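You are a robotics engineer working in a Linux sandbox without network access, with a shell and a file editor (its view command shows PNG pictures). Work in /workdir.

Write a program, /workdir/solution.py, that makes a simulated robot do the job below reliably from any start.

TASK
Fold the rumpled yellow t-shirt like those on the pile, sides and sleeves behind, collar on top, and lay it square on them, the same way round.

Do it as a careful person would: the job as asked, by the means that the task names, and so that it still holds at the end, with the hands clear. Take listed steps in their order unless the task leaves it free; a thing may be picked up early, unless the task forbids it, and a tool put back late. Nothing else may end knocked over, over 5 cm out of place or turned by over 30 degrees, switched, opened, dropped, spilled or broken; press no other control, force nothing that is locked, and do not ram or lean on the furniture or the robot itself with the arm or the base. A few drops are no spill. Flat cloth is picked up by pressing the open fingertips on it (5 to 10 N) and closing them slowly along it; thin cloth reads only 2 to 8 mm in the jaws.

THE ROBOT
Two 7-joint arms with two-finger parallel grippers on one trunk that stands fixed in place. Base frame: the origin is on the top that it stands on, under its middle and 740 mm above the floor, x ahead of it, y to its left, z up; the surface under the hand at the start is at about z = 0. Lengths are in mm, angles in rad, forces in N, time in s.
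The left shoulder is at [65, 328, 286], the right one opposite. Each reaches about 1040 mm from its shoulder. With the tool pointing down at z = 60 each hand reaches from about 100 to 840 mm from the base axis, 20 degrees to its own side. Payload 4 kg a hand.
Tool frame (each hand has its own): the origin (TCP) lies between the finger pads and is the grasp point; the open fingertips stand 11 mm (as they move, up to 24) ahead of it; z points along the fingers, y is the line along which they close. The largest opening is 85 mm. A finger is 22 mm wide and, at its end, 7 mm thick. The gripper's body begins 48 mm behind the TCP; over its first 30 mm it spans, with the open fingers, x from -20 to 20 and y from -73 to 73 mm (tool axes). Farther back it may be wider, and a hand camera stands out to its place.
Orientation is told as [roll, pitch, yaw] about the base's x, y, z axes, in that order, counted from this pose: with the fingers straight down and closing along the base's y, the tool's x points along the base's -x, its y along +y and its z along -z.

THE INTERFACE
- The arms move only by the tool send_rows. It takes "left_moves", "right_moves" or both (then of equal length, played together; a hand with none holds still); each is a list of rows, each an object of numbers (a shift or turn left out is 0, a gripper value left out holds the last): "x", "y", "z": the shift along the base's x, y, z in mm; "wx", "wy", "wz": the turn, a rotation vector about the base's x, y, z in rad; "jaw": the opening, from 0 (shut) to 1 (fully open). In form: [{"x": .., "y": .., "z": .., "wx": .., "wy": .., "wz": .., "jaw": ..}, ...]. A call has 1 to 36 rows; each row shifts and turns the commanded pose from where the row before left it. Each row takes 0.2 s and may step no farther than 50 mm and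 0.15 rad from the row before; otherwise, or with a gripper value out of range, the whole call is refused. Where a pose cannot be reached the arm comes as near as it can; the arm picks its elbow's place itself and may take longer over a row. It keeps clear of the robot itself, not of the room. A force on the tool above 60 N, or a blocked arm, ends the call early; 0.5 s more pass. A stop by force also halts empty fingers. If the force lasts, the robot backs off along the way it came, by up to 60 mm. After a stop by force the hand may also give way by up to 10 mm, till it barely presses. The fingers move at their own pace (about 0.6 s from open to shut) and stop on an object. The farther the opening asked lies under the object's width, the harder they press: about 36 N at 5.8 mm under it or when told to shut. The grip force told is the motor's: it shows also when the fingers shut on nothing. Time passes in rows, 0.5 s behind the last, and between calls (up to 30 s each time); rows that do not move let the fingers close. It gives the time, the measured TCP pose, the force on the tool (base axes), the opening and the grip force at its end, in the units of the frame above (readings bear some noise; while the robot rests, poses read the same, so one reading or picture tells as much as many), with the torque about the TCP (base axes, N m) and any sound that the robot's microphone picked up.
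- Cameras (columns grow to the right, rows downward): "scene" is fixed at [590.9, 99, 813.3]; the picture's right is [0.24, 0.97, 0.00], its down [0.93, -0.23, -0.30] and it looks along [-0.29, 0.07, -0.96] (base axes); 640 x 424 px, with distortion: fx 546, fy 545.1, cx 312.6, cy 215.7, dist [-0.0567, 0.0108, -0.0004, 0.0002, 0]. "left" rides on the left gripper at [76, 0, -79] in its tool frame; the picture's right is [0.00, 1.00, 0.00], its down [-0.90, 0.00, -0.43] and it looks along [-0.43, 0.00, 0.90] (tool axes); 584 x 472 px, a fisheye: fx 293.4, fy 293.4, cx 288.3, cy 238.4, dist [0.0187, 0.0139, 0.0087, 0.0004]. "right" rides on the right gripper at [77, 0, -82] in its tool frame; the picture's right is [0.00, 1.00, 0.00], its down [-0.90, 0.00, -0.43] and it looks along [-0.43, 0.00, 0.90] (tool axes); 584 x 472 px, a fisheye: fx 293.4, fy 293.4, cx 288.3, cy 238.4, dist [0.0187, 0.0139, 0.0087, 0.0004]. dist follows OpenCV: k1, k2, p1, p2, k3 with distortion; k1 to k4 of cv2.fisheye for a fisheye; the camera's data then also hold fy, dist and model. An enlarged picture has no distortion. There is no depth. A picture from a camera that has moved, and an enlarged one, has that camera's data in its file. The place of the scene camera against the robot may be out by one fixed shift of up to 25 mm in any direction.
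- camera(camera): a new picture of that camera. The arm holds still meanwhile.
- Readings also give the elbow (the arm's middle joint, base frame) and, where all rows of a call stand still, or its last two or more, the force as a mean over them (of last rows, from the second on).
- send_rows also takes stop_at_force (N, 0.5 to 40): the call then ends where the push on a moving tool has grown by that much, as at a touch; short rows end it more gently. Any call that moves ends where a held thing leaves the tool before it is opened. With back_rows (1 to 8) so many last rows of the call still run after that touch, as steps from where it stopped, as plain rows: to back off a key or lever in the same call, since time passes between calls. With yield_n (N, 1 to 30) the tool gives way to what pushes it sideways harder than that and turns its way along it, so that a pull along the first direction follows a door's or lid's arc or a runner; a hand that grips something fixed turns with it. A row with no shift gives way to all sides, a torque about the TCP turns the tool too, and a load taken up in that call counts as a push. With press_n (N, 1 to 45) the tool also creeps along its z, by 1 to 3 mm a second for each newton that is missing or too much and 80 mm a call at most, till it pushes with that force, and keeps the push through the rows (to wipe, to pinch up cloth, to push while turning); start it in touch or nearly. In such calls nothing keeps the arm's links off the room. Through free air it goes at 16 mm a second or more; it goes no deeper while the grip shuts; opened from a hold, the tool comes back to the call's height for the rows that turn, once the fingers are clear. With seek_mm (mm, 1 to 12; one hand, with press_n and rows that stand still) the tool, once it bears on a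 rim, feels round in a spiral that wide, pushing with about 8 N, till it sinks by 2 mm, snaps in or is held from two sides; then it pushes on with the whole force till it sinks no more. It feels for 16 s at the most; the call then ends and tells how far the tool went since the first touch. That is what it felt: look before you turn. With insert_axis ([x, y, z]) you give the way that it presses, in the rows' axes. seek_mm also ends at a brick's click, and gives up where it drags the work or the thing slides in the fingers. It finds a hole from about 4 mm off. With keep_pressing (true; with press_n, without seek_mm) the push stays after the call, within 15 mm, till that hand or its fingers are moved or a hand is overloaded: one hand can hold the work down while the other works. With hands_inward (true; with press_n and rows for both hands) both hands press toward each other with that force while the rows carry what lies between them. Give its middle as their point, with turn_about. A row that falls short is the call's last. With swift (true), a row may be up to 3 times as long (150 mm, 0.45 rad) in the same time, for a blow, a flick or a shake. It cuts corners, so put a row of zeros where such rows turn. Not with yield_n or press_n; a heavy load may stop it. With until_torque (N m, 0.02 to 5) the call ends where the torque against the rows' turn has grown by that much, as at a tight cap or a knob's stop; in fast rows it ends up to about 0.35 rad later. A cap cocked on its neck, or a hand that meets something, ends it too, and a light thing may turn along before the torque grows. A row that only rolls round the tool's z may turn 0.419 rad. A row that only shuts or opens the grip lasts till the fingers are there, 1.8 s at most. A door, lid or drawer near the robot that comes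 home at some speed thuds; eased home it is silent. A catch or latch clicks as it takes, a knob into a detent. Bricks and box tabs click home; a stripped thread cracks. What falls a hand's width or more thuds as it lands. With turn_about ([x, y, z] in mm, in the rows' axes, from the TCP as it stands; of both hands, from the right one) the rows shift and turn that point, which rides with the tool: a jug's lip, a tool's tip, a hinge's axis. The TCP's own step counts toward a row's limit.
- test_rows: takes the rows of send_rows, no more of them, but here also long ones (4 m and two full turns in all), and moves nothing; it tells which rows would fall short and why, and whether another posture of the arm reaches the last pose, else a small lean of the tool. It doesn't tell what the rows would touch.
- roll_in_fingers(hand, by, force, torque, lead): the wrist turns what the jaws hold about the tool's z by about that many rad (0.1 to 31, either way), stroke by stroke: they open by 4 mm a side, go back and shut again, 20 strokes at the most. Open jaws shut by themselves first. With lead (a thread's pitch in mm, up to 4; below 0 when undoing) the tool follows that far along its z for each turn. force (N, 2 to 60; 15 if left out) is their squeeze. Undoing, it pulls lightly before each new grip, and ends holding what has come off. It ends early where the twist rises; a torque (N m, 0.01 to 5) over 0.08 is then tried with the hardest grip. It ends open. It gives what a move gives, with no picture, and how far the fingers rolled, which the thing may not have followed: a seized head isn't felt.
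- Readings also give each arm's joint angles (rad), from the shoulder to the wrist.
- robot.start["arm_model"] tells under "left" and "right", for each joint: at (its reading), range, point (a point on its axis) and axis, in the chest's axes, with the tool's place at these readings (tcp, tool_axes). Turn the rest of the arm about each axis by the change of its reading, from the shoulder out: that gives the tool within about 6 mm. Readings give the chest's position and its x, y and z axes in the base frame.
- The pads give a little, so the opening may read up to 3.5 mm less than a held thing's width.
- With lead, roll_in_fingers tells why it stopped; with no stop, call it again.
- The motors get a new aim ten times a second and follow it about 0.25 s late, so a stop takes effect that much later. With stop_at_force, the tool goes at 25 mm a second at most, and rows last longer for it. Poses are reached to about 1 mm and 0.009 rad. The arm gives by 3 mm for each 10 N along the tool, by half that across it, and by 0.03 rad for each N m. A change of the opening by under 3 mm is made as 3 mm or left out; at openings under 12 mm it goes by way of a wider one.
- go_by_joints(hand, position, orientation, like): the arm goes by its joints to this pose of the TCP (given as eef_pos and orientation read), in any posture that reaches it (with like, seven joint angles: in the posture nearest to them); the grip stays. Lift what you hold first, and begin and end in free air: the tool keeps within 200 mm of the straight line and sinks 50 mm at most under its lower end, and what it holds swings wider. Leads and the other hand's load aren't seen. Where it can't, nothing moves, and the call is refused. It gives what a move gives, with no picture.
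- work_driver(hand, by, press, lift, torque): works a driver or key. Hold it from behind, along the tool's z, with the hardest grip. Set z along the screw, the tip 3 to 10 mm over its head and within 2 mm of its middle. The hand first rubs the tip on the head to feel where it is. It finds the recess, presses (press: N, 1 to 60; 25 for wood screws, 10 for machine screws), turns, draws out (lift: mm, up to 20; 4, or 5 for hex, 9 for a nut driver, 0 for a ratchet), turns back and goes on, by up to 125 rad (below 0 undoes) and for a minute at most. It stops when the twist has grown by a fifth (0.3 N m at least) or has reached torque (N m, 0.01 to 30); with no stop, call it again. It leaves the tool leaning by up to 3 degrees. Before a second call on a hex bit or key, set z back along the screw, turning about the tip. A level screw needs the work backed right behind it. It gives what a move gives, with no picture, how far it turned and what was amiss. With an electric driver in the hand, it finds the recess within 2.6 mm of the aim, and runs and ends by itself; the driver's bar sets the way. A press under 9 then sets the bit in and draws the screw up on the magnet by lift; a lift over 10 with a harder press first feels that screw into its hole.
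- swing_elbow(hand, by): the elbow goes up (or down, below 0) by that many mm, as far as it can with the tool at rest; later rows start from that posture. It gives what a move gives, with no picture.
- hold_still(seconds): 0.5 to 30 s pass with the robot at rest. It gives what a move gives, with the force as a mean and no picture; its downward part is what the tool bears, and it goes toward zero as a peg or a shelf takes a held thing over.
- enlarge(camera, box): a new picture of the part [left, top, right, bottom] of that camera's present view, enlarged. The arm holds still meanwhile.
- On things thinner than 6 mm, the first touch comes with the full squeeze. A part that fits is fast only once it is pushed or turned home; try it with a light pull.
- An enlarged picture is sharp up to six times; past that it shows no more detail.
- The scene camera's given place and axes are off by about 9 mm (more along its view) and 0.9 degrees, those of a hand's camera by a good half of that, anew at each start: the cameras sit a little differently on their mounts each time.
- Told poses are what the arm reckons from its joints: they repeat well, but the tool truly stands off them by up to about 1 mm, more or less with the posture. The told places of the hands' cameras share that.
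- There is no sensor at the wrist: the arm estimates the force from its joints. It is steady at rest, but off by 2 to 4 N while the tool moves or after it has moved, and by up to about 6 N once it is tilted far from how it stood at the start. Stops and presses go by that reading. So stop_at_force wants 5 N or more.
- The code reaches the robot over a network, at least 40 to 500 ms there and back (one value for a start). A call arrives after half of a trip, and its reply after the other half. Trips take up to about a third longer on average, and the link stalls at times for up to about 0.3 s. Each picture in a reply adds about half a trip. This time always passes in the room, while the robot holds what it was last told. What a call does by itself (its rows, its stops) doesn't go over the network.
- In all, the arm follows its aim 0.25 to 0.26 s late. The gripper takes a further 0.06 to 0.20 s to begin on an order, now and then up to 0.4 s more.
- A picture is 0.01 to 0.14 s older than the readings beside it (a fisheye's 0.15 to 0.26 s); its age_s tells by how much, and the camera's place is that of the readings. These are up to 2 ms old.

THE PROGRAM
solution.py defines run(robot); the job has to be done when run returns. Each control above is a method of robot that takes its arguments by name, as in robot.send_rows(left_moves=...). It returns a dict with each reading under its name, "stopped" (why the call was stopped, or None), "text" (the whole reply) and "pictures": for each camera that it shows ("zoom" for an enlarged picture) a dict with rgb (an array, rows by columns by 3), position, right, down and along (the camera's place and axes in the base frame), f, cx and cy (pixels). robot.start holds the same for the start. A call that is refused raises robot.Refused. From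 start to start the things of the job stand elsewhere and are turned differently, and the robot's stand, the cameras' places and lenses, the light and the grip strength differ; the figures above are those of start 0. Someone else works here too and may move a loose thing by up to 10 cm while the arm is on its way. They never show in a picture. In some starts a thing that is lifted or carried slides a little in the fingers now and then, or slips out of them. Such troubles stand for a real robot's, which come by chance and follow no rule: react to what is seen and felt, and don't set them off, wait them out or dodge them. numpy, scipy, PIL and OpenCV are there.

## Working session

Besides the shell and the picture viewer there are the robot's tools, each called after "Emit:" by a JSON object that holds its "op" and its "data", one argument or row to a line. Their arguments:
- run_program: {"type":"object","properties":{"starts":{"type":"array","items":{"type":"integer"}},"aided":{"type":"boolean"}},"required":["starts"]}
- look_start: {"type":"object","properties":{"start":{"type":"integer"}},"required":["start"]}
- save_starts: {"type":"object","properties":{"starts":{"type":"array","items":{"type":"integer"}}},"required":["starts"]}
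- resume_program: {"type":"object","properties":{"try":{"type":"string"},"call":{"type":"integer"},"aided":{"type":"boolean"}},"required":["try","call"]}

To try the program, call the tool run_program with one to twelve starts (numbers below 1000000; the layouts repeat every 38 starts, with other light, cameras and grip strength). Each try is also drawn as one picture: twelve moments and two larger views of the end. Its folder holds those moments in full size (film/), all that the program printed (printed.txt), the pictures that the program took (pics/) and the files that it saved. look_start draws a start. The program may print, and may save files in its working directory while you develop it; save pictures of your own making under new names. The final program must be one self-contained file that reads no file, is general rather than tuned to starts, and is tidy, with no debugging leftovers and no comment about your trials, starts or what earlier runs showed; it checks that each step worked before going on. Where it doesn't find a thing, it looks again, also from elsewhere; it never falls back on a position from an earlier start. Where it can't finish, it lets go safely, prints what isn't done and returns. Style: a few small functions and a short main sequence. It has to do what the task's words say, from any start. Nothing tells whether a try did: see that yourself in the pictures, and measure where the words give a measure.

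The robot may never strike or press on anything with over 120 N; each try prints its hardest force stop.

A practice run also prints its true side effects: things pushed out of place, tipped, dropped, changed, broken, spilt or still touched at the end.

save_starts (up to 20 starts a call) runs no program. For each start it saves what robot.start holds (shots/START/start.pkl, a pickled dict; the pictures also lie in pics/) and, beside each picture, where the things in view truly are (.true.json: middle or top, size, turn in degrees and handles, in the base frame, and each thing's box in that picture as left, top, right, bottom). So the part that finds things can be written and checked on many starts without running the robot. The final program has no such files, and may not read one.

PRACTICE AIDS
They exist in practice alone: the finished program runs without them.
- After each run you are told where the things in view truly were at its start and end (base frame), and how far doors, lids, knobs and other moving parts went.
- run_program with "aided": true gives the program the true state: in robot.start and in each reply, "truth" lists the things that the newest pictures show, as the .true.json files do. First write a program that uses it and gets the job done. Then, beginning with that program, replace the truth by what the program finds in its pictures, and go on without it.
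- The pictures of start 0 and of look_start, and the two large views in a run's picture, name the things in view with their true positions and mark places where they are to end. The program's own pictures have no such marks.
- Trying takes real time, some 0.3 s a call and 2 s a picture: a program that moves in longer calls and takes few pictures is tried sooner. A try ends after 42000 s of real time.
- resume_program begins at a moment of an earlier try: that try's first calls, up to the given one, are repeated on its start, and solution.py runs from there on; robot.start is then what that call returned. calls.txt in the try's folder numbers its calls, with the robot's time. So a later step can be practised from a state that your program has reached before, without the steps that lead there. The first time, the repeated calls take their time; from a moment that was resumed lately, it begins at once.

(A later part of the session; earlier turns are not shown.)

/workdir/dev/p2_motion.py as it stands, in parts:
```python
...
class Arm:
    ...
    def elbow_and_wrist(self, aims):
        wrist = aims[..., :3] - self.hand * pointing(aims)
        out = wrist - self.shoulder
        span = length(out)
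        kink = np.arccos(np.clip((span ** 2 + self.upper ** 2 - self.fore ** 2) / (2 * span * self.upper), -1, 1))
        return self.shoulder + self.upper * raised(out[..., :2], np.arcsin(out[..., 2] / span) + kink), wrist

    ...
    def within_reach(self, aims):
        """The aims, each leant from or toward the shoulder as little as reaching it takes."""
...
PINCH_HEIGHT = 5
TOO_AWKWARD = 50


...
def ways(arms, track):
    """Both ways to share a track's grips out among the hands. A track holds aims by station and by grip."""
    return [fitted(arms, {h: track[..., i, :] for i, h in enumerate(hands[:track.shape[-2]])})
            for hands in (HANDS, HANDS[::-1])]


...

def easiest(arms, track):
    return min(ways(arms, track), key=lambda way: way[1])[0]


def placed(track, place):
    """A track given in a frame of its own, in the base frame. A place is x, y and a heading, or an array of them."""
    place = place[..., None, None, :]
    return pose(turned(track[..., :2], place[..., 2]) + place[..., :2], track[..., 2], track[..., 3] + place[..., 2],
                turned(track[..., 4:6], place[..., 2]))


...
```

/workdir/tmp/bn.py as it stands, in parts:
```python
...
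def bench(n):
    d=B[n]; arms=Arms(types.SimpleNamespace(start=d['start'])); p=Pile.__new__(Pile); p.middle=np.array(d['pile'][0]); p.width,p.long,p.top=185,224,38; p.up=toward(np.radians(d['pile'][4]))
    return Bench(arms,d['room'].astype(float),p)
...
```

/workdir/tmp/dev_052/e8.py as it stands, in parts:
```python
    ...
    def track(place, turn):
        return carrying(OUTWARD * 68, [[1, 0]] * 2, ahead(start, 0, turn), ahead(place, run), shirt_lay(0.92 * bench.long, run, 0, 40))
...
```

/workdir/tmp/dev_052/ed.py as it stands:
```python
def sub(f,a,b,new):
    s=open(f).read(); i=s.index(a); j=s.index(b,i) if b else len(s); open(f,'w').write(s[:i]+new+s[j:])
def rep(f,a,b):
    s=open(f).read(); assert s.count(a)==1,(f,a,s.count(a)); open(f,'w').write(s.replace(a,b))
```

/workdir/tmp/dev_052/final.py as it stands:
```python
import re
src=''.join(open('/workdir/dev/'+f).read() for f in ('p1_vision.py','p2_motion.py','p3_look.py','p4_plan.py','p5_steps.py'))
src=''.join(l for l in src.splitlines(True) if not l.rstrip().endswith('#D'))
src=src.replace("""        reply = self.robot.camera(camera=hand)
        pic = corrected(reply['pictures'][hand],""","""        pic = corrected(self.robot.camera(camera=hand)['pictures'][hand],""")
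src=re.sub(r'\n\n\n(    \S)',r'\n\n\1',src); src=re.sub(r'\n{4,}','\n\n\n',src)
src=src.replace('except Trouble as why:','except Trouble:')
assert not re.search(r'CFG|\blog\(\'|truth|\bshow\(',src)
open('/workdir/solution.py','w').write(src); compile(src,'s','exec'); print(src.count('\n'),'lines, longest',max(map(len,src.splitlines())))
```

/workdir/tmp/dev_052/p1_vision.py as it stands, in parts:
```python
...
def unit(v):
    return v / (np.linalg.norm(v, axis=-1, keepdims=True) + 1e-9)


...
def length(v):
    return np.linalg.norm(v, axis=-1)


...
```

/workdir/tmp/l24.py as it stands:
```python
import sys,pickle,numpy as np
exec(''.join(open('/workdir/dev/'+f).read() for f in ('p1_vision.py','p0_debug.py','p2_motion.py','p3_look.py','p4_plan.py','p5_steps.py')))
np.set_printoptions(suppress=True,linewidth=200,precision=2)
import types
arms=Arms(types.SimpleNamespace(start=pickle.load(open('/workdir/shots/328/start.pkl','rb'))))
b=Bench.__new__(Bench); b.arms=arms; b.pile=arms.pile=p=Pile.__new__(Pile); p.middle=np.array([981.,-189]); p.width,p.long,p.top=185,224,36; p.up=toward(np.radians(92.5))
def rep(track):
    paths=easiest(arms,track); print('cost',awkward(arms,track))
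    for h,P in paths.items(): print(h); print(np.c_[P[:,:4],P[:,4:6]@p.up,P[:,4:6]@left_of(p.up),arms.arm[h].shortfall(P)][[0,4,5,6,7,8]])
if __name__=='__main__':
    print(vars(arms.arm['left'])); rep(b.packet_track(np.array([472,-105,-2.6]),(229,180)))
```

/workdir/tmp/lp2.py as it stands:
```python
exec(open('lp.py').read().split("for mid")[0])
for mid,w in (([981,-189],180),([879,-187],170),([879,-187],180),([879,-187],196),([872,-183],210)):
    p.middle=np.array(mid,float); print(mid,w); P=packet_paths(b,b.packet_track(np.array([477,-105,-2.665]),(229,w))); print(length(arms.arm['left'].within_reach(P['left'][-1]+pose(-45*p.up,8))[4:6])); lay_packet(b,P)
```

View /workdir/tmp/v.png

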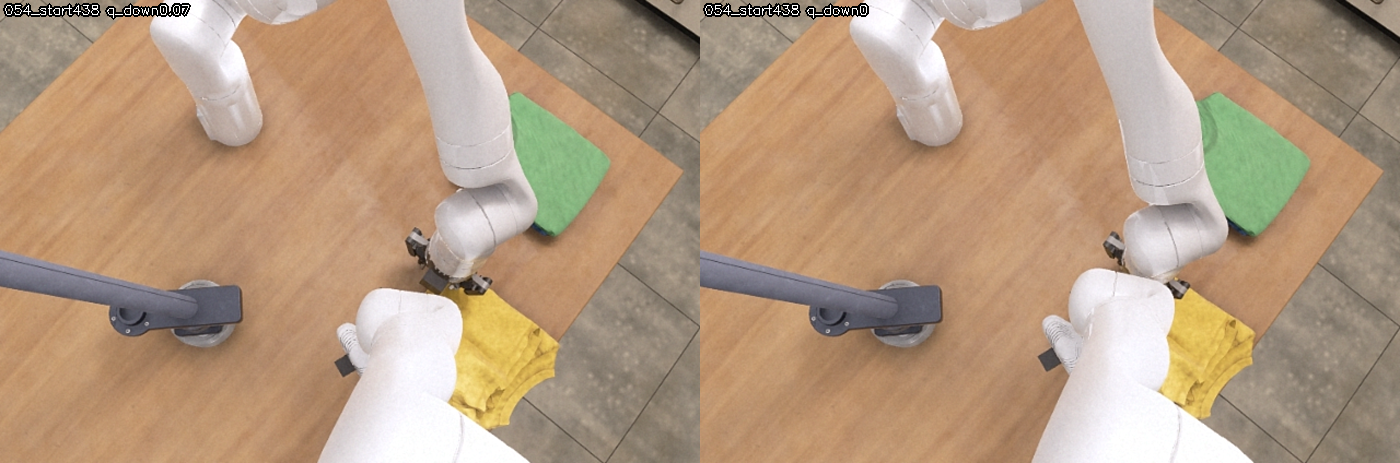

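```bash
cd /workdir; for f in runs/0{30,31,33,34,37,43,51,53}_start*/log.txt; do s=${f#*start}; s=${s%/*}; grep -H "would meet" $f | sed "s/^runs.//; s/.log.txt:/ L$((s%38))/; s/F\[[^]]*\]//g; s/ r=[0-9]*//; s/out of reach, approached as far as the arm can//" | cut -c1-250; done; grep -H "^track stack" runs/053_start{438,96,134}/log.txt | cut -c1-330; grep -A30 "^carry" runs/053_start438/log.txt | grep -E "^  (travel|pinch|follow|let_go)" | head -14| cut -c1-250
cd tmp; cat > l38c.py <<'E'
src=open('l38.py').read().split("    print(n,d")[0]
src+='''    W={h:arms.arm[h].elbow_and_wrist(arms.arm[h].within_reach(q))[1] for h,q in P.items()}
    print(n,p.middle.round(),round(pl[4]),'wrist gaps',length(W['left']-W['right']).round())
'''
exec(src)
E
python3 l38c.py
```

```text
030_start56 L18  open_out[6] t=161.8 l:[453, -10, 353]  w3.9 q-0.8,-1.1 r:[331, -18, 357]  w2.1 q-0.3,-0.5 right hand : row 4 (row 4: the arm would meet the other arm; short by 18.0 mm and 0.07 rad) stops so far: 2 stopped in row 5 (right hand): the 
030_start56 L18  follow[22] t=162.6 l:[437, -4, 368]  w3.9 q-0.8,-1.2 r:[326, -23, 372]  w2.1 q-0.3,-0.5 left hand : row 1 (row 1: the arm would meet the other arm; short by 14.0 mm and 0.017 rad) stops so far: 2
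030_start56 L18  follow[21] t=163.4 l:[431, -12, 370]  w3.9 q-0.8,-1.2 r:[317, -36, 376]  w2.1 q-0.3,-0.5 left hand : row 1 (row 1: the arm would meet the other arm; short by 41.0 mm and 0.07 rad) stops so far: 2
030_start56 L18  follow[21] t=164.4 l:[389, -19, 371]  w3.9 q-0.7,-1.3 r:[279, -53, 379]  w2.1 q-0.4,-0.4 left hand : row 2 (row 2: the arm would meet the other arm; short by 37.0 mm and 0.07 rad) stops so far: 2
030_start56 L18  follow[12] t=165.9 l:[370, 10, 338]  w3.9 q-0.7,-1.4 r:[257, -25, 350]  w2.1 q-0.4,-0.4 left hand : row 2 (row 2: the arm would meet the other arm; short by 32.0 mm and 0.07 rad) right hand out of reach, approached as far as the arm 
031_start56 L18  let_go[6] t=304.4 l:[623, 221, 132]  w28.1 q-0.1,-1.2 r:[542, 127, 141]  w28.3 q-1.0,-2.5 left hand : row 5 (row 5: the arm would meet the other arm; short by 11.0 mm and 0.017 rad)
031_start58 L20  follow[33] t=326.7 l:[557, 263, 211]  w7.2 q-0.4,-1.3 r:[496, 162, 198]  w6.8 q-0.0,-2.7 left hand : row 26 (row 26: the arm would meet the other arm; short by 23.0 mm and 0.017 rad)
031_start58 L20  follow[7] t=329.8 l:[595, 229, 162]  w7.2 q0.4,-1.0 r:[536, 128, 143]  w6.8 q-0.0,-2.6 left hand : row 3 (row 3: the arm would meet the other arm; short by 17.0 mm and 0.017 rad)
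031_start58 L20  follow[4] t=331.7 l:[633, 194, 114]  w7.2 q0.0,-1.2 r:[570, 97, 99]  w6.8 q-0.0,-2.5 left hand : row 3 (row 3: the arm would meet the other arm; short by 13.0 mm and 0.017 rad)
031_start94 L18  follow[1] t=194.0 l:[297, 234, 30]  w3.6 q-0.1,-0.4 r:[104, 14, 31]  w4.0 q-0.3,-0.5 right hand : row 1 (row 1: the arm would meet the robot's body; short by 8.0 mm and 0.0 rad)
031_start94 L18  travel[36] t=318.0 l:[310, 128, 144]  w42.8 q-0.3,-1.7 r:[244, 0, 150]  w42.8 q-0.6,2.6 left hand : row 34 (row 34: the arm would meet the other arm; short by 21.0 mm and 0.0 rad) right hand out of reach, approached as far as the arm
031_start94 L18  travel[3] t=321.0 l:[304, 114, 128]  w42.8 q-1.2,-2.4 r:[245, 0, 150]  w42.8 q-0.6,2.6 right hand : row 1 (row 1: the arm would meet the other arm; short by 39.0 mm and 0.017 rad)
031_start94 L18  let_go[4] t=323.7 l:[305, 114, 159]  w27.9 q-1.6,-2.7 r:[250, 5, 190]  w27.6 q-0.6,2.6 left hand : row 2 (row 2: the arm would meet the other arm; short by 10.0 mm and 0.0 rad)
031_start94 L18  travel[36] t=363.9 l:[315, 141, 158]  w43.2 q-0.4,-1.7 r:[245, -19, 158]  w42.8 q-0.7,2.6 left hand : row 34 (row 34: the arm would meet the other arm; short by 12.0 mm and 0.0 rad) right hand out of reach, approached as far as the a
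031_start94 L18  travel[4] t=367.8 l:[308, 120, 137]  w43.2 q-1.5,-2.6 r:[235, 8, 141]  w42.8 q-0.7,2.5 left hand : row 2 (row 2: the arm would meet the other arm; short by 11.0 mm and 0.0 rad) right hand out of reach, approached as far as the arm ca
031_start94 L18  let_go[4] t=369.2 l:[308, 120, 141]  w27.9 q-1.5,-2.6 r:[240, 14, 181]  w27.6 q-0.8,2.5 left hand : row 2 (row 2: the arm would meet the other arm; short by 36.0 mm and 0.0 rad) stops so far: 1
031_start94 L18  travel[36] t=408.1 l:[311, 130, 147]  w42.4 q-0.4,-1.7 r:[240, 2, 145]  w43.2 q-0.6,2.6 left hand : row 34 (row 34: the arm would meet the other arm; short by 26.0 mm and 0.0 rad) right hand out of reach, approached as far as the arm
031_start94 L18  travel[3] t=409.0 l:[312, 130, 147]  w42.4 q-0.4,-1.7 r:[240, 1, 146]  w43.2 q-0.6,2.6 left hand : row 1 (row 1: the arm would meet the other arm; short by 19.0 mm and 0.0 rad) right hand out of reach, approached as far as the arm ca
033_start43 L5  travel[28] t=871.3 l:[292, 176, 350]  w47.3 q-0.5,0.2 r:[167, -247, 342]  w46.9 q-0.3,-0.3 right hand : row 8 (row 8: the arm would meet the robot's body; short by 6.0 mm and 0.052 rad)
033_start43 L5  let_go[4] t=872.8 l:[288, 179, 363]  w28.4 q-0.4,0.2 r:[167, -247, 342]  w27.9 q-0.2,-0.3 right hand : row 2 (row 2: the arm would meet the robot's body; short by 14.0 mm and 0.087 rad)
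033_start43 L5  let_go[6] t=873.9 l:[288, 182, 382]  w28.4 q-0.4,0.2 r:[167, -251, 356]  w27.9 q-0.2,-0.3 right hand : row 2 (row 2: the arm would meet the robot's body; short by 2.0 mm and 0.087 rad)
033_start58 L20  follow[34] t=329.4 l:[350, 25, 282]  w7.6 q-1.8,-2.8 r:[287, -70, 294]  w6.4 q-0.8,2.7 left hand : row 9 (row 9: the arm would meet the other arm; short by 17.0 mm and 0.0 rad)
033_start58 L20  follow[25] t=331.9 l:[372, 69, 289]  w7.6 q-1.9,-2.7 r:[304, -34, 299]  w6.4 q-1.2,2.5 right hand : row 2 (row 2: the arm would meet the other arm; short by 21.0 mm and 0.035 rad)
033_start58 L20  follow[24] t=333.8 l:[428, 176, 296]  w7.2 q-1.6,-2.2 r:[352, 72, 298]  w6.4 q-1.1,2.5 right hand : row 5 (row 5: the arm would meet the other arm; short by 13.0 mm and 0.017 rad)
033_start94 L18  follow[1] t=193.3 l:[302, 230, 30]  w3.6 q-0.2,-0.4 r:[104, 7, 34]  w3.6 q-0.3,-0.4 right hand : row 1 (row 1: the arm would meet the robot's body; short by 12.0 mm and 0.0 rad)
034_start132 L18  follow[1] t=184.5 l:[304, 230, 29]  w3.9 q-0.2,-0.6 r:[101, 17, 33]  w3.6 q-0.4,-0.5 right hand : row 1 (row 1: the arm would meet the robot's body; short by 12.0 mm and 0.0 rad)
037_start317 L13  follow[36] t=374.5 l:[791, -116, 432]  w1.9 q-0.7,2.3 r:[920, -122, 458]  w1.9 q-0.1,-0.2 left hand : row 9 (row 9: the arm would meet the other arm; short by 35.0 mm and 0.035 rad)
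037_start328 L24  travel[34] t=344.2 l:[874, -96, 172]  w46.4 q-0.6,2.3 r:[992, -140, 169]  w47.1 q-0.1,-0.1 left hand : row 32 (row 32: the arm would meet the other arm; short by 30.0 mm and 0.052 rad) right hand out of reach, approached as far as t
037_start328 L24  travel[3] t=345.4 l:[893, -112, 158]  w46.4 q-0.6,2.3 r:[996, -148, 174]  w47.1 q-0.1,-0.1 right hand : row 1 (row 1: the arm would meet the other arm; short by 37.0 mm and 0.052 rad)
037_start328 L24  travel[34] t=374.6 l:[872, -95, 171]  w46.7 q-0.6,2.3 r:[994, -136, 169]  w46.7 q-0.1,-0.2 left hand : row 32 (row 32: the arm would meet the other arm; short by 30.0 mm and 0.052 rad) right hand out of reach, approached as far as t
037_start328 L24  travel[3] t=375.5 l:[873, -95, 171]  w46.7 q-0.6,2.3 r:[995, -135, 168]  w46.7 q-0.1,-0.2 left hand : row 1 (row 1: the arm would meet the other arm; short by 23.0 mm and 0.035 rad) right hand out of reach, approached as far as the 
037_start328 L24  travel[34] t=404.7 l:[872, -96, 171]  w47.1 q-0.6,2.3 r:[991, -140, 169]  w47.1 q-0.1,-0.2 left hand : row 32 (row 32: the arm would meet the other arm; short by 30.0 mm and 0.052 rad) right hand out of reach, approached as far as t
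037_start328 L24  travel[4] t=405.7 l:[886, -105, 165]  w46.7 q-0.6,2.3 r:[994, -145, 173]  w47.1 q-0.1,-0.2 right hand : row 1 (row 1: the arm would meet the other arm; short by 23.0 mm and 0.035 rad) stops so far: 1
037_start328 L24  travel[34] t=436.6 l:[874, -94, 171]  w46.7 q-0.6,2.3 r:[994, -136, 169]  w47.1 q-0.1,-0.1 left hand : row 32 (row 32: the arm would meet the other arm; short by 32.0 mm and 0.052 rad) right hand out of reach, approached as far as t
037_start328 L24  travel[3] t=437.7 l:[892, -113, 161]  w46.7 q-0.6,2.3 r:[999, -148, 174]  w47.1 q-0.1,-0.0 right hand : row 1 (row 1: the arm would meet the other arm; short by 35.0 mm and 0.07 rad) stops so far: 1
037_start328 L24  travel[34] t=466.8 l:[874, -95, 172]  w46.7 q-0.6,2.3 r:[994, -138, 168]  w46.7 q-0.1,-0.1 left hand : row 32 (row 32: the arm would meet the other arm; short by 30.0 mm and 0.052 rad) right hand out of reach, approached as far as t
037_start328 L24  travel[3] t=467.9 l:[894, -111, 159]  w46.4 q-0.6,2.3 r:[998, -147, 174]  w46.7 q-0.2,-0.1 right hand : row 1 (row 1: the arm would meet the other arm; short by 36.0 mm and 0.052 rad) stops so far: 1
037_start328 L24  travel[34] t=496.5 l:[874, -96, 169]  w46.7 q-0.6,2.3 r:[992, -138, 170]  w47.1 q-0.1,-0.2 left hand : row 32 (row 32: the arm would meet the other arm; short by 29.0 mm and 0.052 rad) right hand out of reach, approached as far as t
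037_start328 L24  travel[3] t=497.5 l:[893, -112, 160]  w46.4 q-0.6,2.3 r:[997, -148, 174]  w47.1 q-0.1,-0.1 right hand : row 1 (row 1: the arm would meet the other arm; short by 38.0 mm and 0.07 rad) stops so far: 1
037_start328 L24  travel[34] t=526.9 l:[873, -96, 172]  w46.7 q-0.6,2.3 r:[991, -139, 169]  w46.7 q-0.1,-0.2 left hand : row 32 (row 32: the arm would meet the other arm; short by 30.0 mm and 0.052 rad) right hand out of reach, approached as far as t
037_start328 L24  travel[4] t=527.9 l:[884, -106, 164]  w46.7 q-0.6,2.3 r:[994, -145, 173]  w46.7 q-0.1,-0.2 right hand : row 1 (row 1: the arm would meet the other arm; short by 23.0 mm and 0.035 rad) stops so far: 1
037_start328 L24  travel[34] t=556.2 l:[875, -96, 171]  w47.1 q-0.6,2.3 r:[992, -140, 168]  w47.1 q-0.1,-0.1 left hand : row 32 (row 32: the arm would meet the other arm; short by 29.0 mm and 0.052 rad) right hand out of reach, approached as far as t
037_start328 L24  travel[3] t=557.2 l:[894, -112, 159]  w46.7 q-0.6,2.3 r:[997, -148, 174]  w47.1 q-0.1,-0.1 right hand : row 1 (row 1: the arm would meet the other arm; short by 37.0 mm and 0.07 rad) stops so far: 1
037_start328 L24  travel[35] t=586.8 l:[872, -95, 171]  w47.1 q-0.6,2.3 r:[994, -137, 169]  w47.1 q-0.1,-0.1 left hand : row 33 (row 33: the arm would meet the other arm; short by 32.0 mm and 0.052 rad) right hand out of reach, approached as far as t
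037_start328 L24  travel[3] t=587.8 l:[872, -95, 172]  w47.1 q-0.6,2.3 r:[994, -136, 169]  w47.1 q-0.1,-0.1 left hand : row 1 (row 1: the arm would meet the other arm; short by 23.0 mm and 0.035 rad) right hand out of reach, approached as far as the 
037_start328 L24  travel[34] t=615.5 l:[875, -95, 170]  w46.4 q-0.6,2.3 r:[995, -138, 168]  w47.1 q-0.1,-0.2 left hand : row 32 (row 32: the arm would meet the other arm; short by 29.0 mm and 0.052 rad) right hand out of reach, approached as far as t
037_start328 L24  travel[3] t=616.5 l:[875, -96, 170]  w46.7 q-0.6,2.3 r:[995, -137, 168]  w47.1 q-0.1,-0.2 left hand : row 1 (row 1: the arm would meet the other arm; short by 21.0 mm and 0.035 rad) right hand out of reach, approached as far as the 
043_start442 L24  pinch[3] t=250.2 l:[518, -238, 94]  w47.2 q-0.8,2.7 r:[490, -320, 98]  w47.2 q-1.7,-2.5 left hand : row 1 (row 1: the arm would meet the other arm; short by 23.0 mm and 0.017 rad)
runs/053_start438/log.txt:track stack -0.06 right: [293.8, -54.14, 5.0, 6.81, 0.0, 0.0, 0.0] -> [572.61, 91.04, 60.0, 6.71, -0.44, 0.41, 0.0] left: [367.56, 44.01, 5.58, 4.07, 0.04, 0.06, 0.0] -> [653.58, 183.39, 60.0, 3.96, -0.2, 0.35, 0.0]
runs/053_start96/log.txt:track stack -0.06 right: [312.61, -51.86, 5.0, 6.61, -0.0, -0.0, 0.0] -> [568.95, 91.08, 60.0, 6.73, -0.43, 0.42, 0.0] left: [407.23, 25.0, 5.54, 3.82, 0.05, 0.04, 0.0] -> [651.61, 180.72, 60.0, 3.94, -0.21, 0.36, 0.0]
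runs/053_start134/log.txt:track stack -0.06 right: [277.94, -51.69, 5.0, 6.7, 0.0, 0.0, 0.0] -> [572.05, 88.33, 64.0, 6.71, -0.44, 0.41, 0.0] left: [363.92, 37.26, 5.58, 3.94, 0.05, 0.05, 0.0] -> [654.29, 180.81, 64.0, 3.96, -0.19, 0.35, 0.0]
  travel[32] t=310.1 r=2495 l:[367, 42, 130] F[0, 1, -1] w42.4 q-0.6,-2.2 r:[293, -54, 129] F[0, 0, 0] w42.9 q-0.4,2.5
  pinch[3] t=311.4 r=2511 l:[366, 43, 30] F[-1, 0, 2] w42.4 q-0.5,-2.3 r:[294, -54, 30] F[-1, 0, 6] w43.2 q-0.3,2.4
  pinch[9] t=320.5 r=2872 l:[367, 41, 32] F[-2, 0, 7] w7.6 q-0.5,-2.3 r:[295, -53, 32] F[-1, 0, 7] w6.8 q-0.3,2.4
  follow[9] t=323.3 r=2961 l:[365, 44, 296] F[-1, -1, -2] w6.5 q-0.7,-2.0 r:[293, -55, 297] F[1, 2, -1] w5.9 q-0.6,2.7
  follow[12] t=326.8 r=3074 l:[504, 322, 281] F[-2, 0, -1] w6.5 q-0.5,-1.3 r:[421, 232, 279] F[1, 2, -2] w5.1 q-0.6,2.7
  follow[2] t=331.7 r=3239 l:[521, 306, 250] F[-2, 0, -2] w6.5 q-0.5,-1.3 r:[438, 216, 250] F[1, 2, -1] w5.1 q-0.6,2.7
  follow[4] t=333.4 r=3297 l:[577, 252, 201] F[-2, -2, 0] w6.5 q-0.5,-1.3 r:[496, 162, 201] F[0, 2, -2] w5.1 q-0.6,2.8
  follow[7] t=336.4 r=3379 l:[658, 176, 84] F[-4, -1, -1] w6.5 q-0.5,-1.3 r:[582, 83, 80] F[1, 2, 1] w5.1 q-0.5,3.1
  let_go[4] t=338.2 r=3416 l:[688, 146, 92] F[0, -1, -2] w28.9 q-0.5,-1.3 r:[614, 51, 88] F[0, -1, -3] w28.4 q-0.8,3.1
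  let_go[3] t=340.2 r=3426 l:[687, 161, 181] F[-1, 1, -1] w28.4 q-0.5,-1.3 r:[614, 36, 178] F[1, 0, -1] w28.4 q-0.8,3.0
  travel[35] t=348.7 r=3433 l:[390, 382, 402] F[0, 1, -1] w84.8 q-0.9,0.1 r:[389, -379, 399] F[0, 0, 0] w84.8 q-0.2,0.1
  travel[11] t=356.5 r=3440 l:[285, 330, 420] F[0, -1, 0] w84.8 q-0.0,-0.2 r:[400, -61, 415] F[0, -2, 0] w84.8 q-0.4,-0.3
  travel[17] t=363.3 r=3450 l:[390, 379, 400] F[-1, 1, -2] w84.8 q0.0,0.2 r:[369, 16, 88] F[0, -2, 0] w84.8 q0.9,2.3
  travel[17] t=370.0 r=3458 l:[390, 379, 400] F[-1, 1, -2] w84.8 q0.0,0.2 r:[389, -380, 400] F[0, 0, -1] w84.8 q0.9,0.2
0 [292. 402.] -133 wrist gaps [179. 180. 179. 219. 247. 253. 293. 351. 371.]
1 [537. 327.] -178 wrist gaps [233. 234. 233. 271. 248. 260. 287. 321. 334.]
2 [541. 273.] 137 wrist gaps [120. 120. 120. 120. 152. 143. 129. 124. 128.]
3 [753. 204.] 138 wrist gaps [154. 154. 154. 185. 207. 200. 210. 235. 244.]
4 [587. 382.] -173 wrist gaps [258. 258. 257. 320. 305. 314. 341. 379. 386.]
5 [543. 345.] 137 wrist gaps [148. 148. 148. 163. 203. 196. 184. 167. 167.]
6 [291. 402.] -133 wrist gaps [182. 182. 182. 224. 248. 247. 295. 352. 373.]
7 [536. 325.] 180 wrist gaps [230. 230. 229. 262. 244. 254. 281. 315. 321.]
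8 [388. 375.] -177 wrist gaps [216. 216. 215. 221. 211. 218. 247. 283. 297.]
9 [487. 377.] -178 wrist gaps [239. 240. 239. 272. 262. 269. 304. 332. 344.]
10 [823. 274.] 137 wrist gaps [155. 155. 155. 230. 251. 243. 245. 263. 270.]
11 [286. 376.] -177 wrist gaps [189. 189. 189. 187. 166. 166. 196. 225. 239.]
12 [821. 203.] 136 wrist gaps [161. 161. 160. 214. 222. 223. 232. 258. 266.]
13 [ 881. -189.] 93 wrist gaps [152. 153. 152. 211. 257. 261. 290. 345. 366.]
14 [680. 275.] 136 wrist gaps [143. 143. 143. 164. 201. 195. 193. 195. 200.]
15 [292. 400.] -134 wrist gaps [184. 184. 184. 220. 242. 248. 295. 353. 373.]
16 [387. 376.] -177 wrist gaps [216. 216. 215. 213. 219. 218. 246. 283. 297.]
17 [489. 378.] -178 wrist gaps [238. 239. 238. 270. 269. 268. 299. 339. 343.]
18 [470. 275.] 137 wrist gaps [120. 120. 120. 120. 120. 120. 120. 120. 120.]
19 [291. 400.] -133 wrist gaps [179. 180. 179. 220. 247. 253. 293. 351. 371.]
20 [539. 201.] 137 wrist gaps [ 99.  99.  99.  99. 106. 111. 103. 106. 109.]
21 [682. 415.] 137 wrist gaps [193. 193. 216. 292. 290. 290. 273. 259. 253.]
22 [753. 273.] 138 wrist gaps [164. 164. 164. 218. 229. 227. 222. 238. 242.]
23 [291. 379.] -178 wrist gaps [189. 189. 189. 188. 166. 166. 196. 225. 240.]
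24 [ 981. -189.] 93 wrist gaps [120. 120. 120. 196. 261. 263. 290. 336. 320.]
25 [682. 276.] 138 wrist gaps [151. 151. 151. 215. 198. 203. 201. 201. 212.]
27 [687. 206.] 136 wrist gaps [128. 128. 128. 124. 165. 167. 170. 191. 201.]
28 [255. 434.] -133 wrist gaps [195. 195. 195. 238. 260. 266. 313. 371. 391.]
29 [438. 326.] -178 wrist gaps [211. 211. 210. 215. 202. 201. 237. 281. 295.]
30 [491. 376.] -179 wrist gaps [240. 240. 239. 279. 262. 269. 304. 332. 344.]
31 [588. 376.] -176 wrist gaps [257. 258. 257. 319. 299. 309. 329. 364. 375.]
32 [337. 427.] -178 wrist gaps [227. 227. 226. 224. 228. 235. 256. 293. 307.]
33 [291. 399.] -134 wrist gaps [182. 182. 182. 219. 242. 248. 295. 353. 366.]
37 [611. 344.] 137 wrist gaps [156. 156. 155. 201. 226. 219. 204. 192. 190.]
```

```bash
cd /workdir/dev; grep -A3 "^def unit" p1_vision.py; python3 - <<'E'
from ed import *
f='p2_motion.py'
sub(f,"def easiest","def placed",'''def easiest(arms, track):
    """The hands' paths for a track. Two hands lean apart where their wrists would come too near each other."""
    paths = min(ways(arms, track), key=lambda way: way[1])[0]
    wrists = np.array([arms.arm[h].elbow_and_wrist(path)[1] for h, path in paths.items()])
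    for (hand, path), gap in zip(paths.items(), wrists[::-1] - wrists):
        path[:, 4:6] += unit(gap[:, :2]) * np.maximum(WRIST_GAP - length(gap), 0)[:, None] / (2 * arms.arm[hand].hand)
    return paths


''')
rep(f,"TOO_AWKWARD = 50\n","WRIST_GAP = 125\nTOO_AWKWARD = 50\n")
E
grep -n "easiest(" p*.py | cut -c1-150; cd ../tmp; python3 l38c.py | grep -E "^(2|13|18|20|24|27) "; python3 lp2.py | head -12; cd ../dev; python3 final.py; cd ../tmp; python3 mock.py 0 2>&1 | tail -3; python3 mock.py 20 2>&1 | tail -3; cd ../dev; python3 final.py; diff ../solution.py ../tmp/final_052.py; cp ../solution.py ../tmp/final_055.py; cp -r ../dev ../tmp/dev_055; python3 -c "
print([(s,s%38) for s in (628,666,704,626,664,610,648,611,635,613,622,640)])"; ls ../runs | grep -E "start(628|666|704|626|664|610|648|611|635|613|622|640)$"
```

```text
def unit(v):
    return v / (np.linalg.norm(v, axis=-1, keepdims=True) + 1e-9)


p2_motion.py:278:def easiest(arms, track):
p5_steps.py:62:    paths = easiest(bench.arms, track)
p5_steps.py:118:    paths = easiest(arms, pose([grips, grips, wide], [[PINCH_HEIGHT], [106], [106]], heading(outs) + np.pi / 2))
p5_steps.py:341:    aside = np.mean([path[-1, 4:6] @ across[-1] for path in easiest(bench.arms, track).values()])
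p5_steps.py:345:    paths = easiest(bench.arms, track)
2 [541. 273.] 137 wrist gaps [125. 125. 125. 124. 152. 143. 129. 125. 128.]
13 [ 881. -189.] 93 wrist gaps [157. 157. 157. 211. 257. 261. 290. 345. 366.]
18 [470. 275.] 137 wrist gaps [128. 128. 128. 128. 125. 125. 125. 125. 125.]
20 [539. 201.] 137 wrist gaps [112. 112. 112. 113. 120. 124. 124. 126. 126.]
24 [ 981. -189.] 93 wrist gaps [124. 124. 124. 196. 261. 263. 290. 336. 320.]
27 [687. 206.] 136 wrist gaps [133. 133. 133. 131. 165. 167. 170. 191. 201.]
[981, -189] 180
1.4244026208148668
follow {'left': (14, [896.6, -240.0, 111.7, 0.0, 1.3, -0.3, 0.0]), 'right': (14, [1008.5, -235.1, 111.7, 3.2, 0.9, 0.7, 0.0])}
let_go ['left'] None
follow {'right': (5, [1010.8, -288.3, 60.0, 3.2, 0.9, 0.6, 0.0])}
let_go ['right'] [ 26.94 -43.87   8.  ]
[879, -187] 170
1.3980095014961362
follow {'left': (18, [818.0, -275.8, 60.0, 0.0, 1.1, -0.3, 0.0]), 'right': (18, [920.4, -282.6, 60.0, 3.2, 0.5, 0.6, 0.0])}
let_go ['left'] None
follow {'right': (1, [920.4, -282.6, 60.0, 3.2, 0.5, 0.6, 0.0])}
let_go ['right'] [ 26.91 -46.61   8.  ]
1226 lines, longest 126
carry 0.0 222.34 184.43
end [-91.92, 91.92] [-108.89, 112.61] loose 0.0 fill 0.96
rows 4144
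carry 0.01 222.11 184.89
end [-90.51, 93.34] [-110.31, 111.19] loose 0.0 fill 0.96
rows 4480
1226 lines, longest 126
385d384
< WRIST_GAP = 125
441,446c440
<     """The hands' paths for a track. Two hands lean apart where their wrists would come too near each other."""
<     paths = min(ways(arms, track), key=lambda way: way[1])[0]
<     wrists = np.array([arms.arm[h].elbow_and_wrist(path)[1] for h, path in paths.items()])
<     for (hand, path), gap in zip(paths.items(), wrists[::-1] - wrists):
<         path[:, 4:6] += unit(gap[:, :2]) * np.maximum(WRIST_GAP - length(gap), 0)[:, None] / (2 * arms.arm[hand].hand)
<     return paths
---
>     return min(ways(arms, track), key=lambda way: way[1])[0]
[(628, 20), (666, 20), (704, 20), (626, 18), (664, 18), (610, 2), (648, 2), (611, 3), (635, 27), (613, 5), (622, 14), (640, 32)]
```

```bash
cd /workdir/dev; python3 - <<'E'
from ed import *
f='p2_motion.py'
sub(f,"def easiest","def placed",'''def parted(arms, paths):
    """The paths, with two hands leant apart where their wrists would come too near each other."""
    wrists = np.array([arms.arm[h].elbow_and_wrist(path)[1] for h, path in paths.items()])
    for (hand, path), gap in zip(paths.items(), wrists[::-1] - wrists):
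        path[:, 4:6] += unit(gap[:, :2]) * np.maximum(WRIST_GAP - length(gap), 0)[:, None] / (2 * arms.arm[hand].hand)
    return paths


def easiest(arms, track):
    return parted(arms, min(ways(arms, track), key=lambda way: way[1])[0])


''')
rep('p5_steps.py',"  #D\n    return paths\n\n\ndef lay_packet","  #D\n    return parted(bench.arms, paths)\n\n\ndef lay_packet")
E
cd ../tmp; python3 l38c.py | grep -E "^(2|13|18|20|24|27) "; cd ../dev; python3 final.py; cd ../tmp; python3 mock.py 20 2>&1 | tail -3; cd ../dev; python3 final.py; cp ../solution.py ../tmp/final_055.py; rm -r ../tmp/dev_055; cp -r ../dev ../tmp/dev_055
```

```text
2 [541. 273.] 137 wrist gaps [125. 125. 125. 125. 152. 143. 129. 125. 128.]
13 [ 881. -189.] 93 wrist gaps [157. 157. 157. 211. 257. 261. 290. 345. 366.]
18 [470. 275.] 137 wrist gaps [128. 128. 128. 128. 125. 125. 125. 125. 125.]
20 [539. 201.] 137 wrist gaps [125. 125. 125. 125. 121. 125. 125. 126. 126.]
24 [ 981. -189.] 93 wrist gaps [125. 125. 125. 196. 261. 263. 290. 336. 320.]
27 [687. 206.] 136 wrist gaps [133. 133. 133. 131. 165. 167. 170. 191. 201.]
1229 lines, longest 126
carry 0.01 222.11 184.89
end [-90.51, 93.34] [-110.31, 111.19] loose 0.0 fill 0.96
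rows 4480
1229 lines, longest 126
```

Emit:
{"op": "run_program", "data": {
  "starts": [628,666,704,626,664,610,648,611,635,613,622,640]
}}

```text
start 628: the program ran to its end; ended at 377 s after 157 calls; force stops 0; side effects: none; picture: runs/055_start628/film.png
truly, at the start (base frame, mm): yellow t-shirt middle [300.0, -59.0, 32.0], its own corners (two of the hem, then the upper outer ends) [[234.0, -15.0, 1.0], [297.0, -52.0, 1.0], [280.0, -167.0, 1.0], [302.0, 36.0, 1.0]], the middle of its top edge [354.0, -127.0, 5.0], 21% lying open; folded green t-shirt middle [540.0, 205.0, 31.0], turned 46.0 degrees; folded blue t-shirt middle [538.0, 218.0, 10.0], turned 44.0 degrees
truly, at the end (base frame, mm): yellow t-shirt middle [553.0, 191.0, 56.0], its own corners (two of the hem, then the upper outer ends) [[465.0, 189.0, 52.0], [557.0, 287.0, 49.0], [513.0, 237.0, 46.0], [522.0, 247.0, 61.0]], the middle of its top edge [453.0, 275.0, 43.0], 31% lying open; folded green t-shirt middle [540.0, 205.0, 31.0], turned 46.0 degrees; folded blue t-shirt middle [538.0, 218.0, 10.0], turned 44.0 degrees

start 666: the program ran to its end; ended at 353 s after 127 calls; force stops 0; side effects: none; picture: runs/055_start666/film.png
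truly, at the start (base frame, mm): yellow t-shirt middle [300.0, -59.0, 32.0], its own corners (two of the hem, then the upper outer ends) [[234.0, -15.0, 1.0], [297.0, -52.0, 1.0], [280.0, -167.0, 1.0], [302.0, 36.0, 1.0]], the middle of its top edge [354.0, -127.0, 5.0], 21% lying open; folded green t-shirt middle [540.0, 205.0, 31.0], turned 46.0 degrees; folded blue t-shirt middle [538.0, 218.0, 10.0], turned 44.0 degrees
truly, at the end (base frame, mm): yellow t-shirt middle [553.0, 193.0, 55.0], its own corners (two of the hem, then the upper outer ends) [[453.0, 204.0, 54.0], [535.0, 277.0, 51.0], [557.0, 280.0, 60.0], [518.0, 234.0, 49.0]], the middle of its top edge [463.0, 278.0, 43.0], 29% lying open; folded green t-shirt middle [540.0, 205.0, 31.0], turned 46.0 degrees; folded blue t-shirt middle [538.0, 218.0, 10.0], turned 44.0 degrees

start 704: the program ran to its end; ended at 322 s after 130 calls; force stops 0; side effects: none; picture: runs/055_start704/film.png
truly, at the start (base frame, mm): yellow t-shirt middle [300.0, -59.0, 32.0], its own corners (two of the hem, then the upper outer ends) [[234.0, -15.0, 1.0], [297.0, -52.0, 1.0], [280.0, -167.0, 1.0], [302.0, 36.0, 1.0]], the middle of its top edge [354.0, -127.0, 5.0], 21% lying open; folded green t-shirt middle [540.0, 205.0, 31.0], turned 46.0 degrees; folded blue t-shirt middle [538.0, 218.0, 10.0], turned 44.0 degrees
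truly, at the end (base frame, mm): yellow t-shirt middle [560.0, 194.0, 56.0], its own corners (two of the hem, then the upper outer ends) [[484.0, 209.0, 46.0], [546.0, 268.0, 46.0], [545.0, 295.0, 44.0], [538.0, 244.0, 58.0]], the middle of its top edge [459.0, 278.0, 43.0], 29% lying open; folded green t-shirt middle [540.0, 205.0, 31.0], turned 46.0 degrees; folded blue t-shirt middle [538.0, 218.0, 10.0], turned 44.0 degrees

start 626: the program ran to its end; ended at 422 s after 170 calls; force stops 0; side effects: none; picture: runs/055_start626/film.png
truly, at the start (base frame, mm): yellow t-shirt middle [205.0, 72.0, 32.0], its own corners (two of the hem, then the upper outer ends) [[129.0, 96.0, 1.0], [200.0, 78.0, 1.0], [215.0, -38.0, 1.0], [181.0, 164.0, 1.0]], the middle of its top edge [275.0, 20.0, 5.0], 21% lying open; folded green t-shirt middle [469.0, 276.0, 31.0], turned 46.0 degrees; folded blue t-shirt middle [467.0, 289.0, 10.0], turned 44.0 degrees
truly, at the end (base frame, mm): yellow t-shirt middle [480.0, 266.0, 56.0], its own corners (two of the hem, then the upper outer ends) [[403.0, 275.0, 49.0], [485.0, 358.0, 55.0], [467.0, 345.0, 49.0], [422.0, 316.0, 51.0]], the middle of its top edge [395.0, 358.0, 43.0], 30% lying open; folded green t-shirt middle [469.0, 276.0, 31.0], turned 46.0 degrees; folded blue t-shirt middle [467.0, 289.0, 10.0], turned 44.0 degrees

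start 664: the program ran to its end; ended at 340 s after 138 calls; force stops 0; side effects: none; picture: runs/055_start664/film.png
truly, at the start (base frame, mm): yellow t-shirt middle [205.0, 72.0, 32.0], its own corners (two of the hem, then the upper outer ends) [[129.0, 96.0, 1.0], [200.0, 78.0, 1.0], [215.0, -38.0, 1.0], [181.0, 164.0, 1.0]], the middle of its top edge [275.0, 20.0, 5.0], 21% lying open; folded green t-shirt middle [469.0, 276.0, 31.0], turned 46.0 degrees; folded blue t-shirt middle [467.0, 289.0, 10.0], turned 44.0 degrees
truly, at the end (base frame, mm): yellow t-shirt middle [479.0, 262.0, 55.0], its own corners (two of the hem, then the upper outer ends) [[379.0, 264.0, 55.0], [473.0, 373.0, 51.0], [454.0, 293.0, 55.0], [435.0, 293.0, 60.0]], the middle of its top edge [399.0, 347.0, 43.0], 32% lying open; folded green t-shirt middle [469.0, 276.0, 31.0], turned 46.0 degrees; folded blue t-shirt middle [467.0, 289.0, 10.0], turned 44.0 degrees

start 610: the program ran to its end; ended at 353 s after 131 calls; force stops 0; side effects: none; picture: runs/055_start610/film.png
truly, at the start (base frame, mm): yellow t-shirt middle [310.0, 95.0, 32.0], its own corners (two of the hem, then the upper outer ends) [[237.0, 127.0, 1.0], [305.0, 101.0, 1.0], [308.0, -16.0, 1.0], [296.0, 188.0, 1.0]], the middle of its top edge [374.0, 36.0, 5.0], 21% lying open; folded green t-shirt middle [540.0, 276.0, 31.0], turned 46.0 degrees; folded blue t-shirt middle [538.0, 289.0, 10.0], turned 44.0 degrees
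truly, at the end (base frame, mm): yellow t-shirt middle [546.0, 266.0, 55.0], its own corners (two of the hem, then the upper outer ends) [[453.0, 272.0, 48.0], [529.0, 342.0, 49.0], [508.0, 337.0, 46.0], [510.0, 290.0, 48.0]], the middle of its top edge [447.0, 344.0, 43.0], 30% lying open; folded green t-shirt middle [540.0, 276.0, 31.0], turned 46.0 degrees; folded blue t-shirt middle [538.0, 289.0, 10.0], turned 44.0 degrees

start 648: the program ran to its end; ended at 367 s after 132 calls; force stops 0; side effects: none; picture: runs/055_start648/film.png
truly, at the start (base frame, mm): yellow t-shirt middle [310.0, 95.0, 32.0], its own corners (two of the hem, then the upper outer ends) [[237.0, 127.0, 1.0], [305.0, 101.0, 1.0], [308.0, -16.0, 1.0], [296.0, 188.0, 1.0]], the middle of its top edge [374.0, 36.0, 5.0], 21% lying open; folded green t-shirt middle [540.0, 276.0, 31.0], turned 46.0 degrees; folded blue t-shirt middle [538.0, 289.0, 10.0], turned 44.0 degrees
truly, at the end (base frame, mm): yellow t-shirt middle [547.0, 265.0, 56.0], its own corners (two of the hem, then the upper outer ends) [[480.0, 280.0, 48.0], [529.0, 331.0, 48.0], [535.0, 347.0, 50.0], [520.0, 330.0, 63.0]], the middle of its top edge [441.0, 340.0, 42.0], 29% lying open; folded green t-shirt middle [540.0, 276.0, 31.0], turned 46.0 degrees; folded blue t-shirt middle [538.0, 289.0, 10.0], turned 44.0 degrees

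start 611: the program ran to its end; ended at 319 s after 124 calls; force stops 0; side effects: none; picture: runs/055_start611/film.png
truly, at the start (base frame, mm): yellow t-shirt middle [535.0, -74.0, 32.0], its own corners (two of the hem, then the upper outer ends) [[487.0, -11.0, 1.0], [534.0, -67.0, 1.0], [480.0, -170.0, 1.0], [568.0, 14.0, 1.0]], the middle of its top edge [563.0, -157.0, 5.0], 21% lying open
truly, at the end (base frame, mm): yellow t-shirt middle [759.0, 193.0, 54.0], its own corners (two of the hem, then the upper outer ends) [[665.0, 207.0, 48.0], [763.0, 302.0, 46.0], [771.0, 241.0, 55.0], [726.0, 176.0, 50.0]], the middle of its top edge [661.0, 275.0, 42.0], 32% lying open

start 635: the program ran to its end; ended at 327 s after 124 calls; force stops 0; side effects: none; picture: runs/055_start635/film.png
truly, at the start (base frame, mm): yellow t-shirt middle [407.0, -65.0, 32.0], its own corners (two of the hem, then the upper outer ends) [[365.0, 3.0, 1.0], [407.0, -57.0, 1.0], [345.0, -156.0, 1.0], [448.0, 21.0, 1.0]], the middle of its top edge [428.0, -149.0, 5.0], 20% lying open; folded green t-shirt middle [681.0, 205.0, 31.0], turned 46.0 degrees; folded blue t-shirt middle [679.0, 218.0, 10.0], turned 44.0 degrees
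truly, at the end (base frame, mm): yellow t-shirt middle [688.0, 195.0, 56.0], its own corners (two of the hem, then the upper outer ends) [[578.0, 212.0, 45.0], [684.0, 285.0, 60.0], [693.0, 279.0, 64.0], [670.0, 201.0, 46.0]], the middle of its top edge [595.0, 268.0, 43.0], 30% lying open

start 613: the program ran to its end; ended at 390 s after 129 calls; force stops 0; side effects: none; picture: runs/055_start613/film.png
truly, at the start (base frame, mm): yellow t-shirt middle [294.0, 77.0, 32.0], its own corners (two of the hem, then the upper outer ends) [[233.0, 128.0, 1.0], [292.0, 84.0, 1.0], [262.0, -29.0, 1.0], [307.0, 171.0, 1.0]], the middle of its top edge [340.0, 3.0, 5.0], 21% lying open; folded green t-shirt middle [540.0, 346.0, 31.0], turned 46.0 degrees; folded blue t-shirt middle [538.0, 359.0, 10.0], turned 44.0 degrees
truly, at the end (base frame, mm): yellow t-shirt middle [553.0, 330.0, 56.0], its own corners (two of the hem, then the upper outer ends) [[479.0, 353.0, 49.0], [551.0, 393.0, 55.0], [539.0, 382.0, 48.0], [525.0, 373.0, 68.0]], the middle of its top edge [456.0, 418.0, 43.0], 30% lying open; folded green t-shirt middle [540.0, 346.0, 31.0], turned 46.0 degrees; folded blue t-shirt middle [538.0, 359.0, 10.0], turned 44.0 degrees

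start 622: the program ran to its end; ended at 314 s after 121 calls; force stops 0; side effects: none; picture: runs/055_start622/film.png
truly, at the start (base frame, mm): yellow t-shirt middle [424.0, 80.0, 32.0], its own corners (two of the hem, then the upper outer ends) [[359.0, 126.0, 1.0], [421.0, 87.0, 1.0], [402.0, -28.0, 1.0], [428.0, 175.0, 1.0]], the middle of its top edge [476.0, 11.0, 5.0], 20% lying open; folded green t-shirt middle [681.0, 276.0, 31.0], turned 46.0 degrees; folded blue t-shirt middle [679.0, 289.0, 10.0], turned 44.0 degrees
truly, at the end (base frame, mm): yellow t-shirt middle [690.0, 261.0, 56.0], its own corners (two of the hem, then the upper outer ends) [[612.0, 276.0, 46.0], [679.0, 343.0, 58.0], [691.0, 326.0, 64.0], [672.0, 236.0, 59.0]], the middle of its top edge [593.0, 344.0, 43.0], 29% lying open

start 640: the program ran to its end; ended at 323 s after 128 calls; force stops 0; side effects: none; picture: runs/055_start640/film.png
truly, at the start (base frame, mm): yellow t-shirt middle [378.0, 104.0, 32.0], its own corners (two of the hem, then the upper outer ends) [[299.0, 99.0, 1.0], [371.0, 108.0, 1.0], [428.0, 6.0, 1.0], [322.0, 181.0, 1.0]], the middle of its top edge [462.0, 82.0, 5.0], 21% lying open; folded green t-shirt middle [337.0, 427.0, 31.0], turned 91.0 degrees; folded blue t-shirt middle [326.0, 434.0, 10.0], turned 89.0 degrees
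truly, at the end (base frame, mm): yellow t-shirt middle [353.0, 426.0, 58.0], its own corners (two of the hem, then the upper outer ends) [[285.0, 346.0, 47.0], [288.0, 489.0, 52.0], [328.0, 426.0, 57.0], [338.0, 427.0, 65.0]], the middle of its top edge [219.0, 428.0, 41.0], 31% lying open; folded green t-shirt middle [337.0, 427.0, 31.0], turned 91.0 degrees; folded blue t-shirt middle [326.0, 434.0, 10.0], turned 89.0 degrees
```

```bash
cd /workdir; cmp solution.py tmp/final_055.py && echo same; cd tmp; python3 judge.py 055
```

```text
same
610 L2 size 176 x 227 | edges off: sides  11  -3 fold  -2 collar  -4 | worst point outside  13 | loose  7
611 L3 size 193 x 235 | edges off: sides   3   7 fold  -4 collar   3 | worst point outside  13 | loose  8
613 L5 size 183 x 229 | edges off: sides   6   1 fold -10 collar -10 | worst point outside  12 | loose 10
622 L14 size 177 x 228 | edges off: sides  11  -1 fold  -2 collar  -3 | worst point outside   8 | loose  4
626 L18 size 177 x 230 | edges off: sides   5  -6 fold  -7 collar  -6 | worst point outside  16 | loose 16
628 L20 size 192 x 232 | edges off: sides   2   5 fold -10 collar  -7 | worst point outside  16 | loose  4
635 L27 size 187 x 225 | edges off: sides   8   6 fold   3 collar  -2 | worst point outside  11 | loose  5
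640 L32 size 175 x 238 | edges off: sides  12  -1 fold  -5 collar   4 | worst point outside   9 | loose  7
648 L2 size 168 x 224 | edges off: sides  14  -7 fold   5 collar  -0 | worst point outside  11 | loose 10
664 L18 size 201 x 213 | edges off: sides  -2   9 fold   4 collar -12 | worst point outside  13 | loose  4
666 L20 size 178 x 224 | edges off: sides   6  -6 fold  -4 collar  -9 | worst point outside  10 | loose 13
704 L20 size 172 x 227 | edges off: sides   5 -12 fold  -7 collar  -9 | worst point outside  11 | loose 13
```

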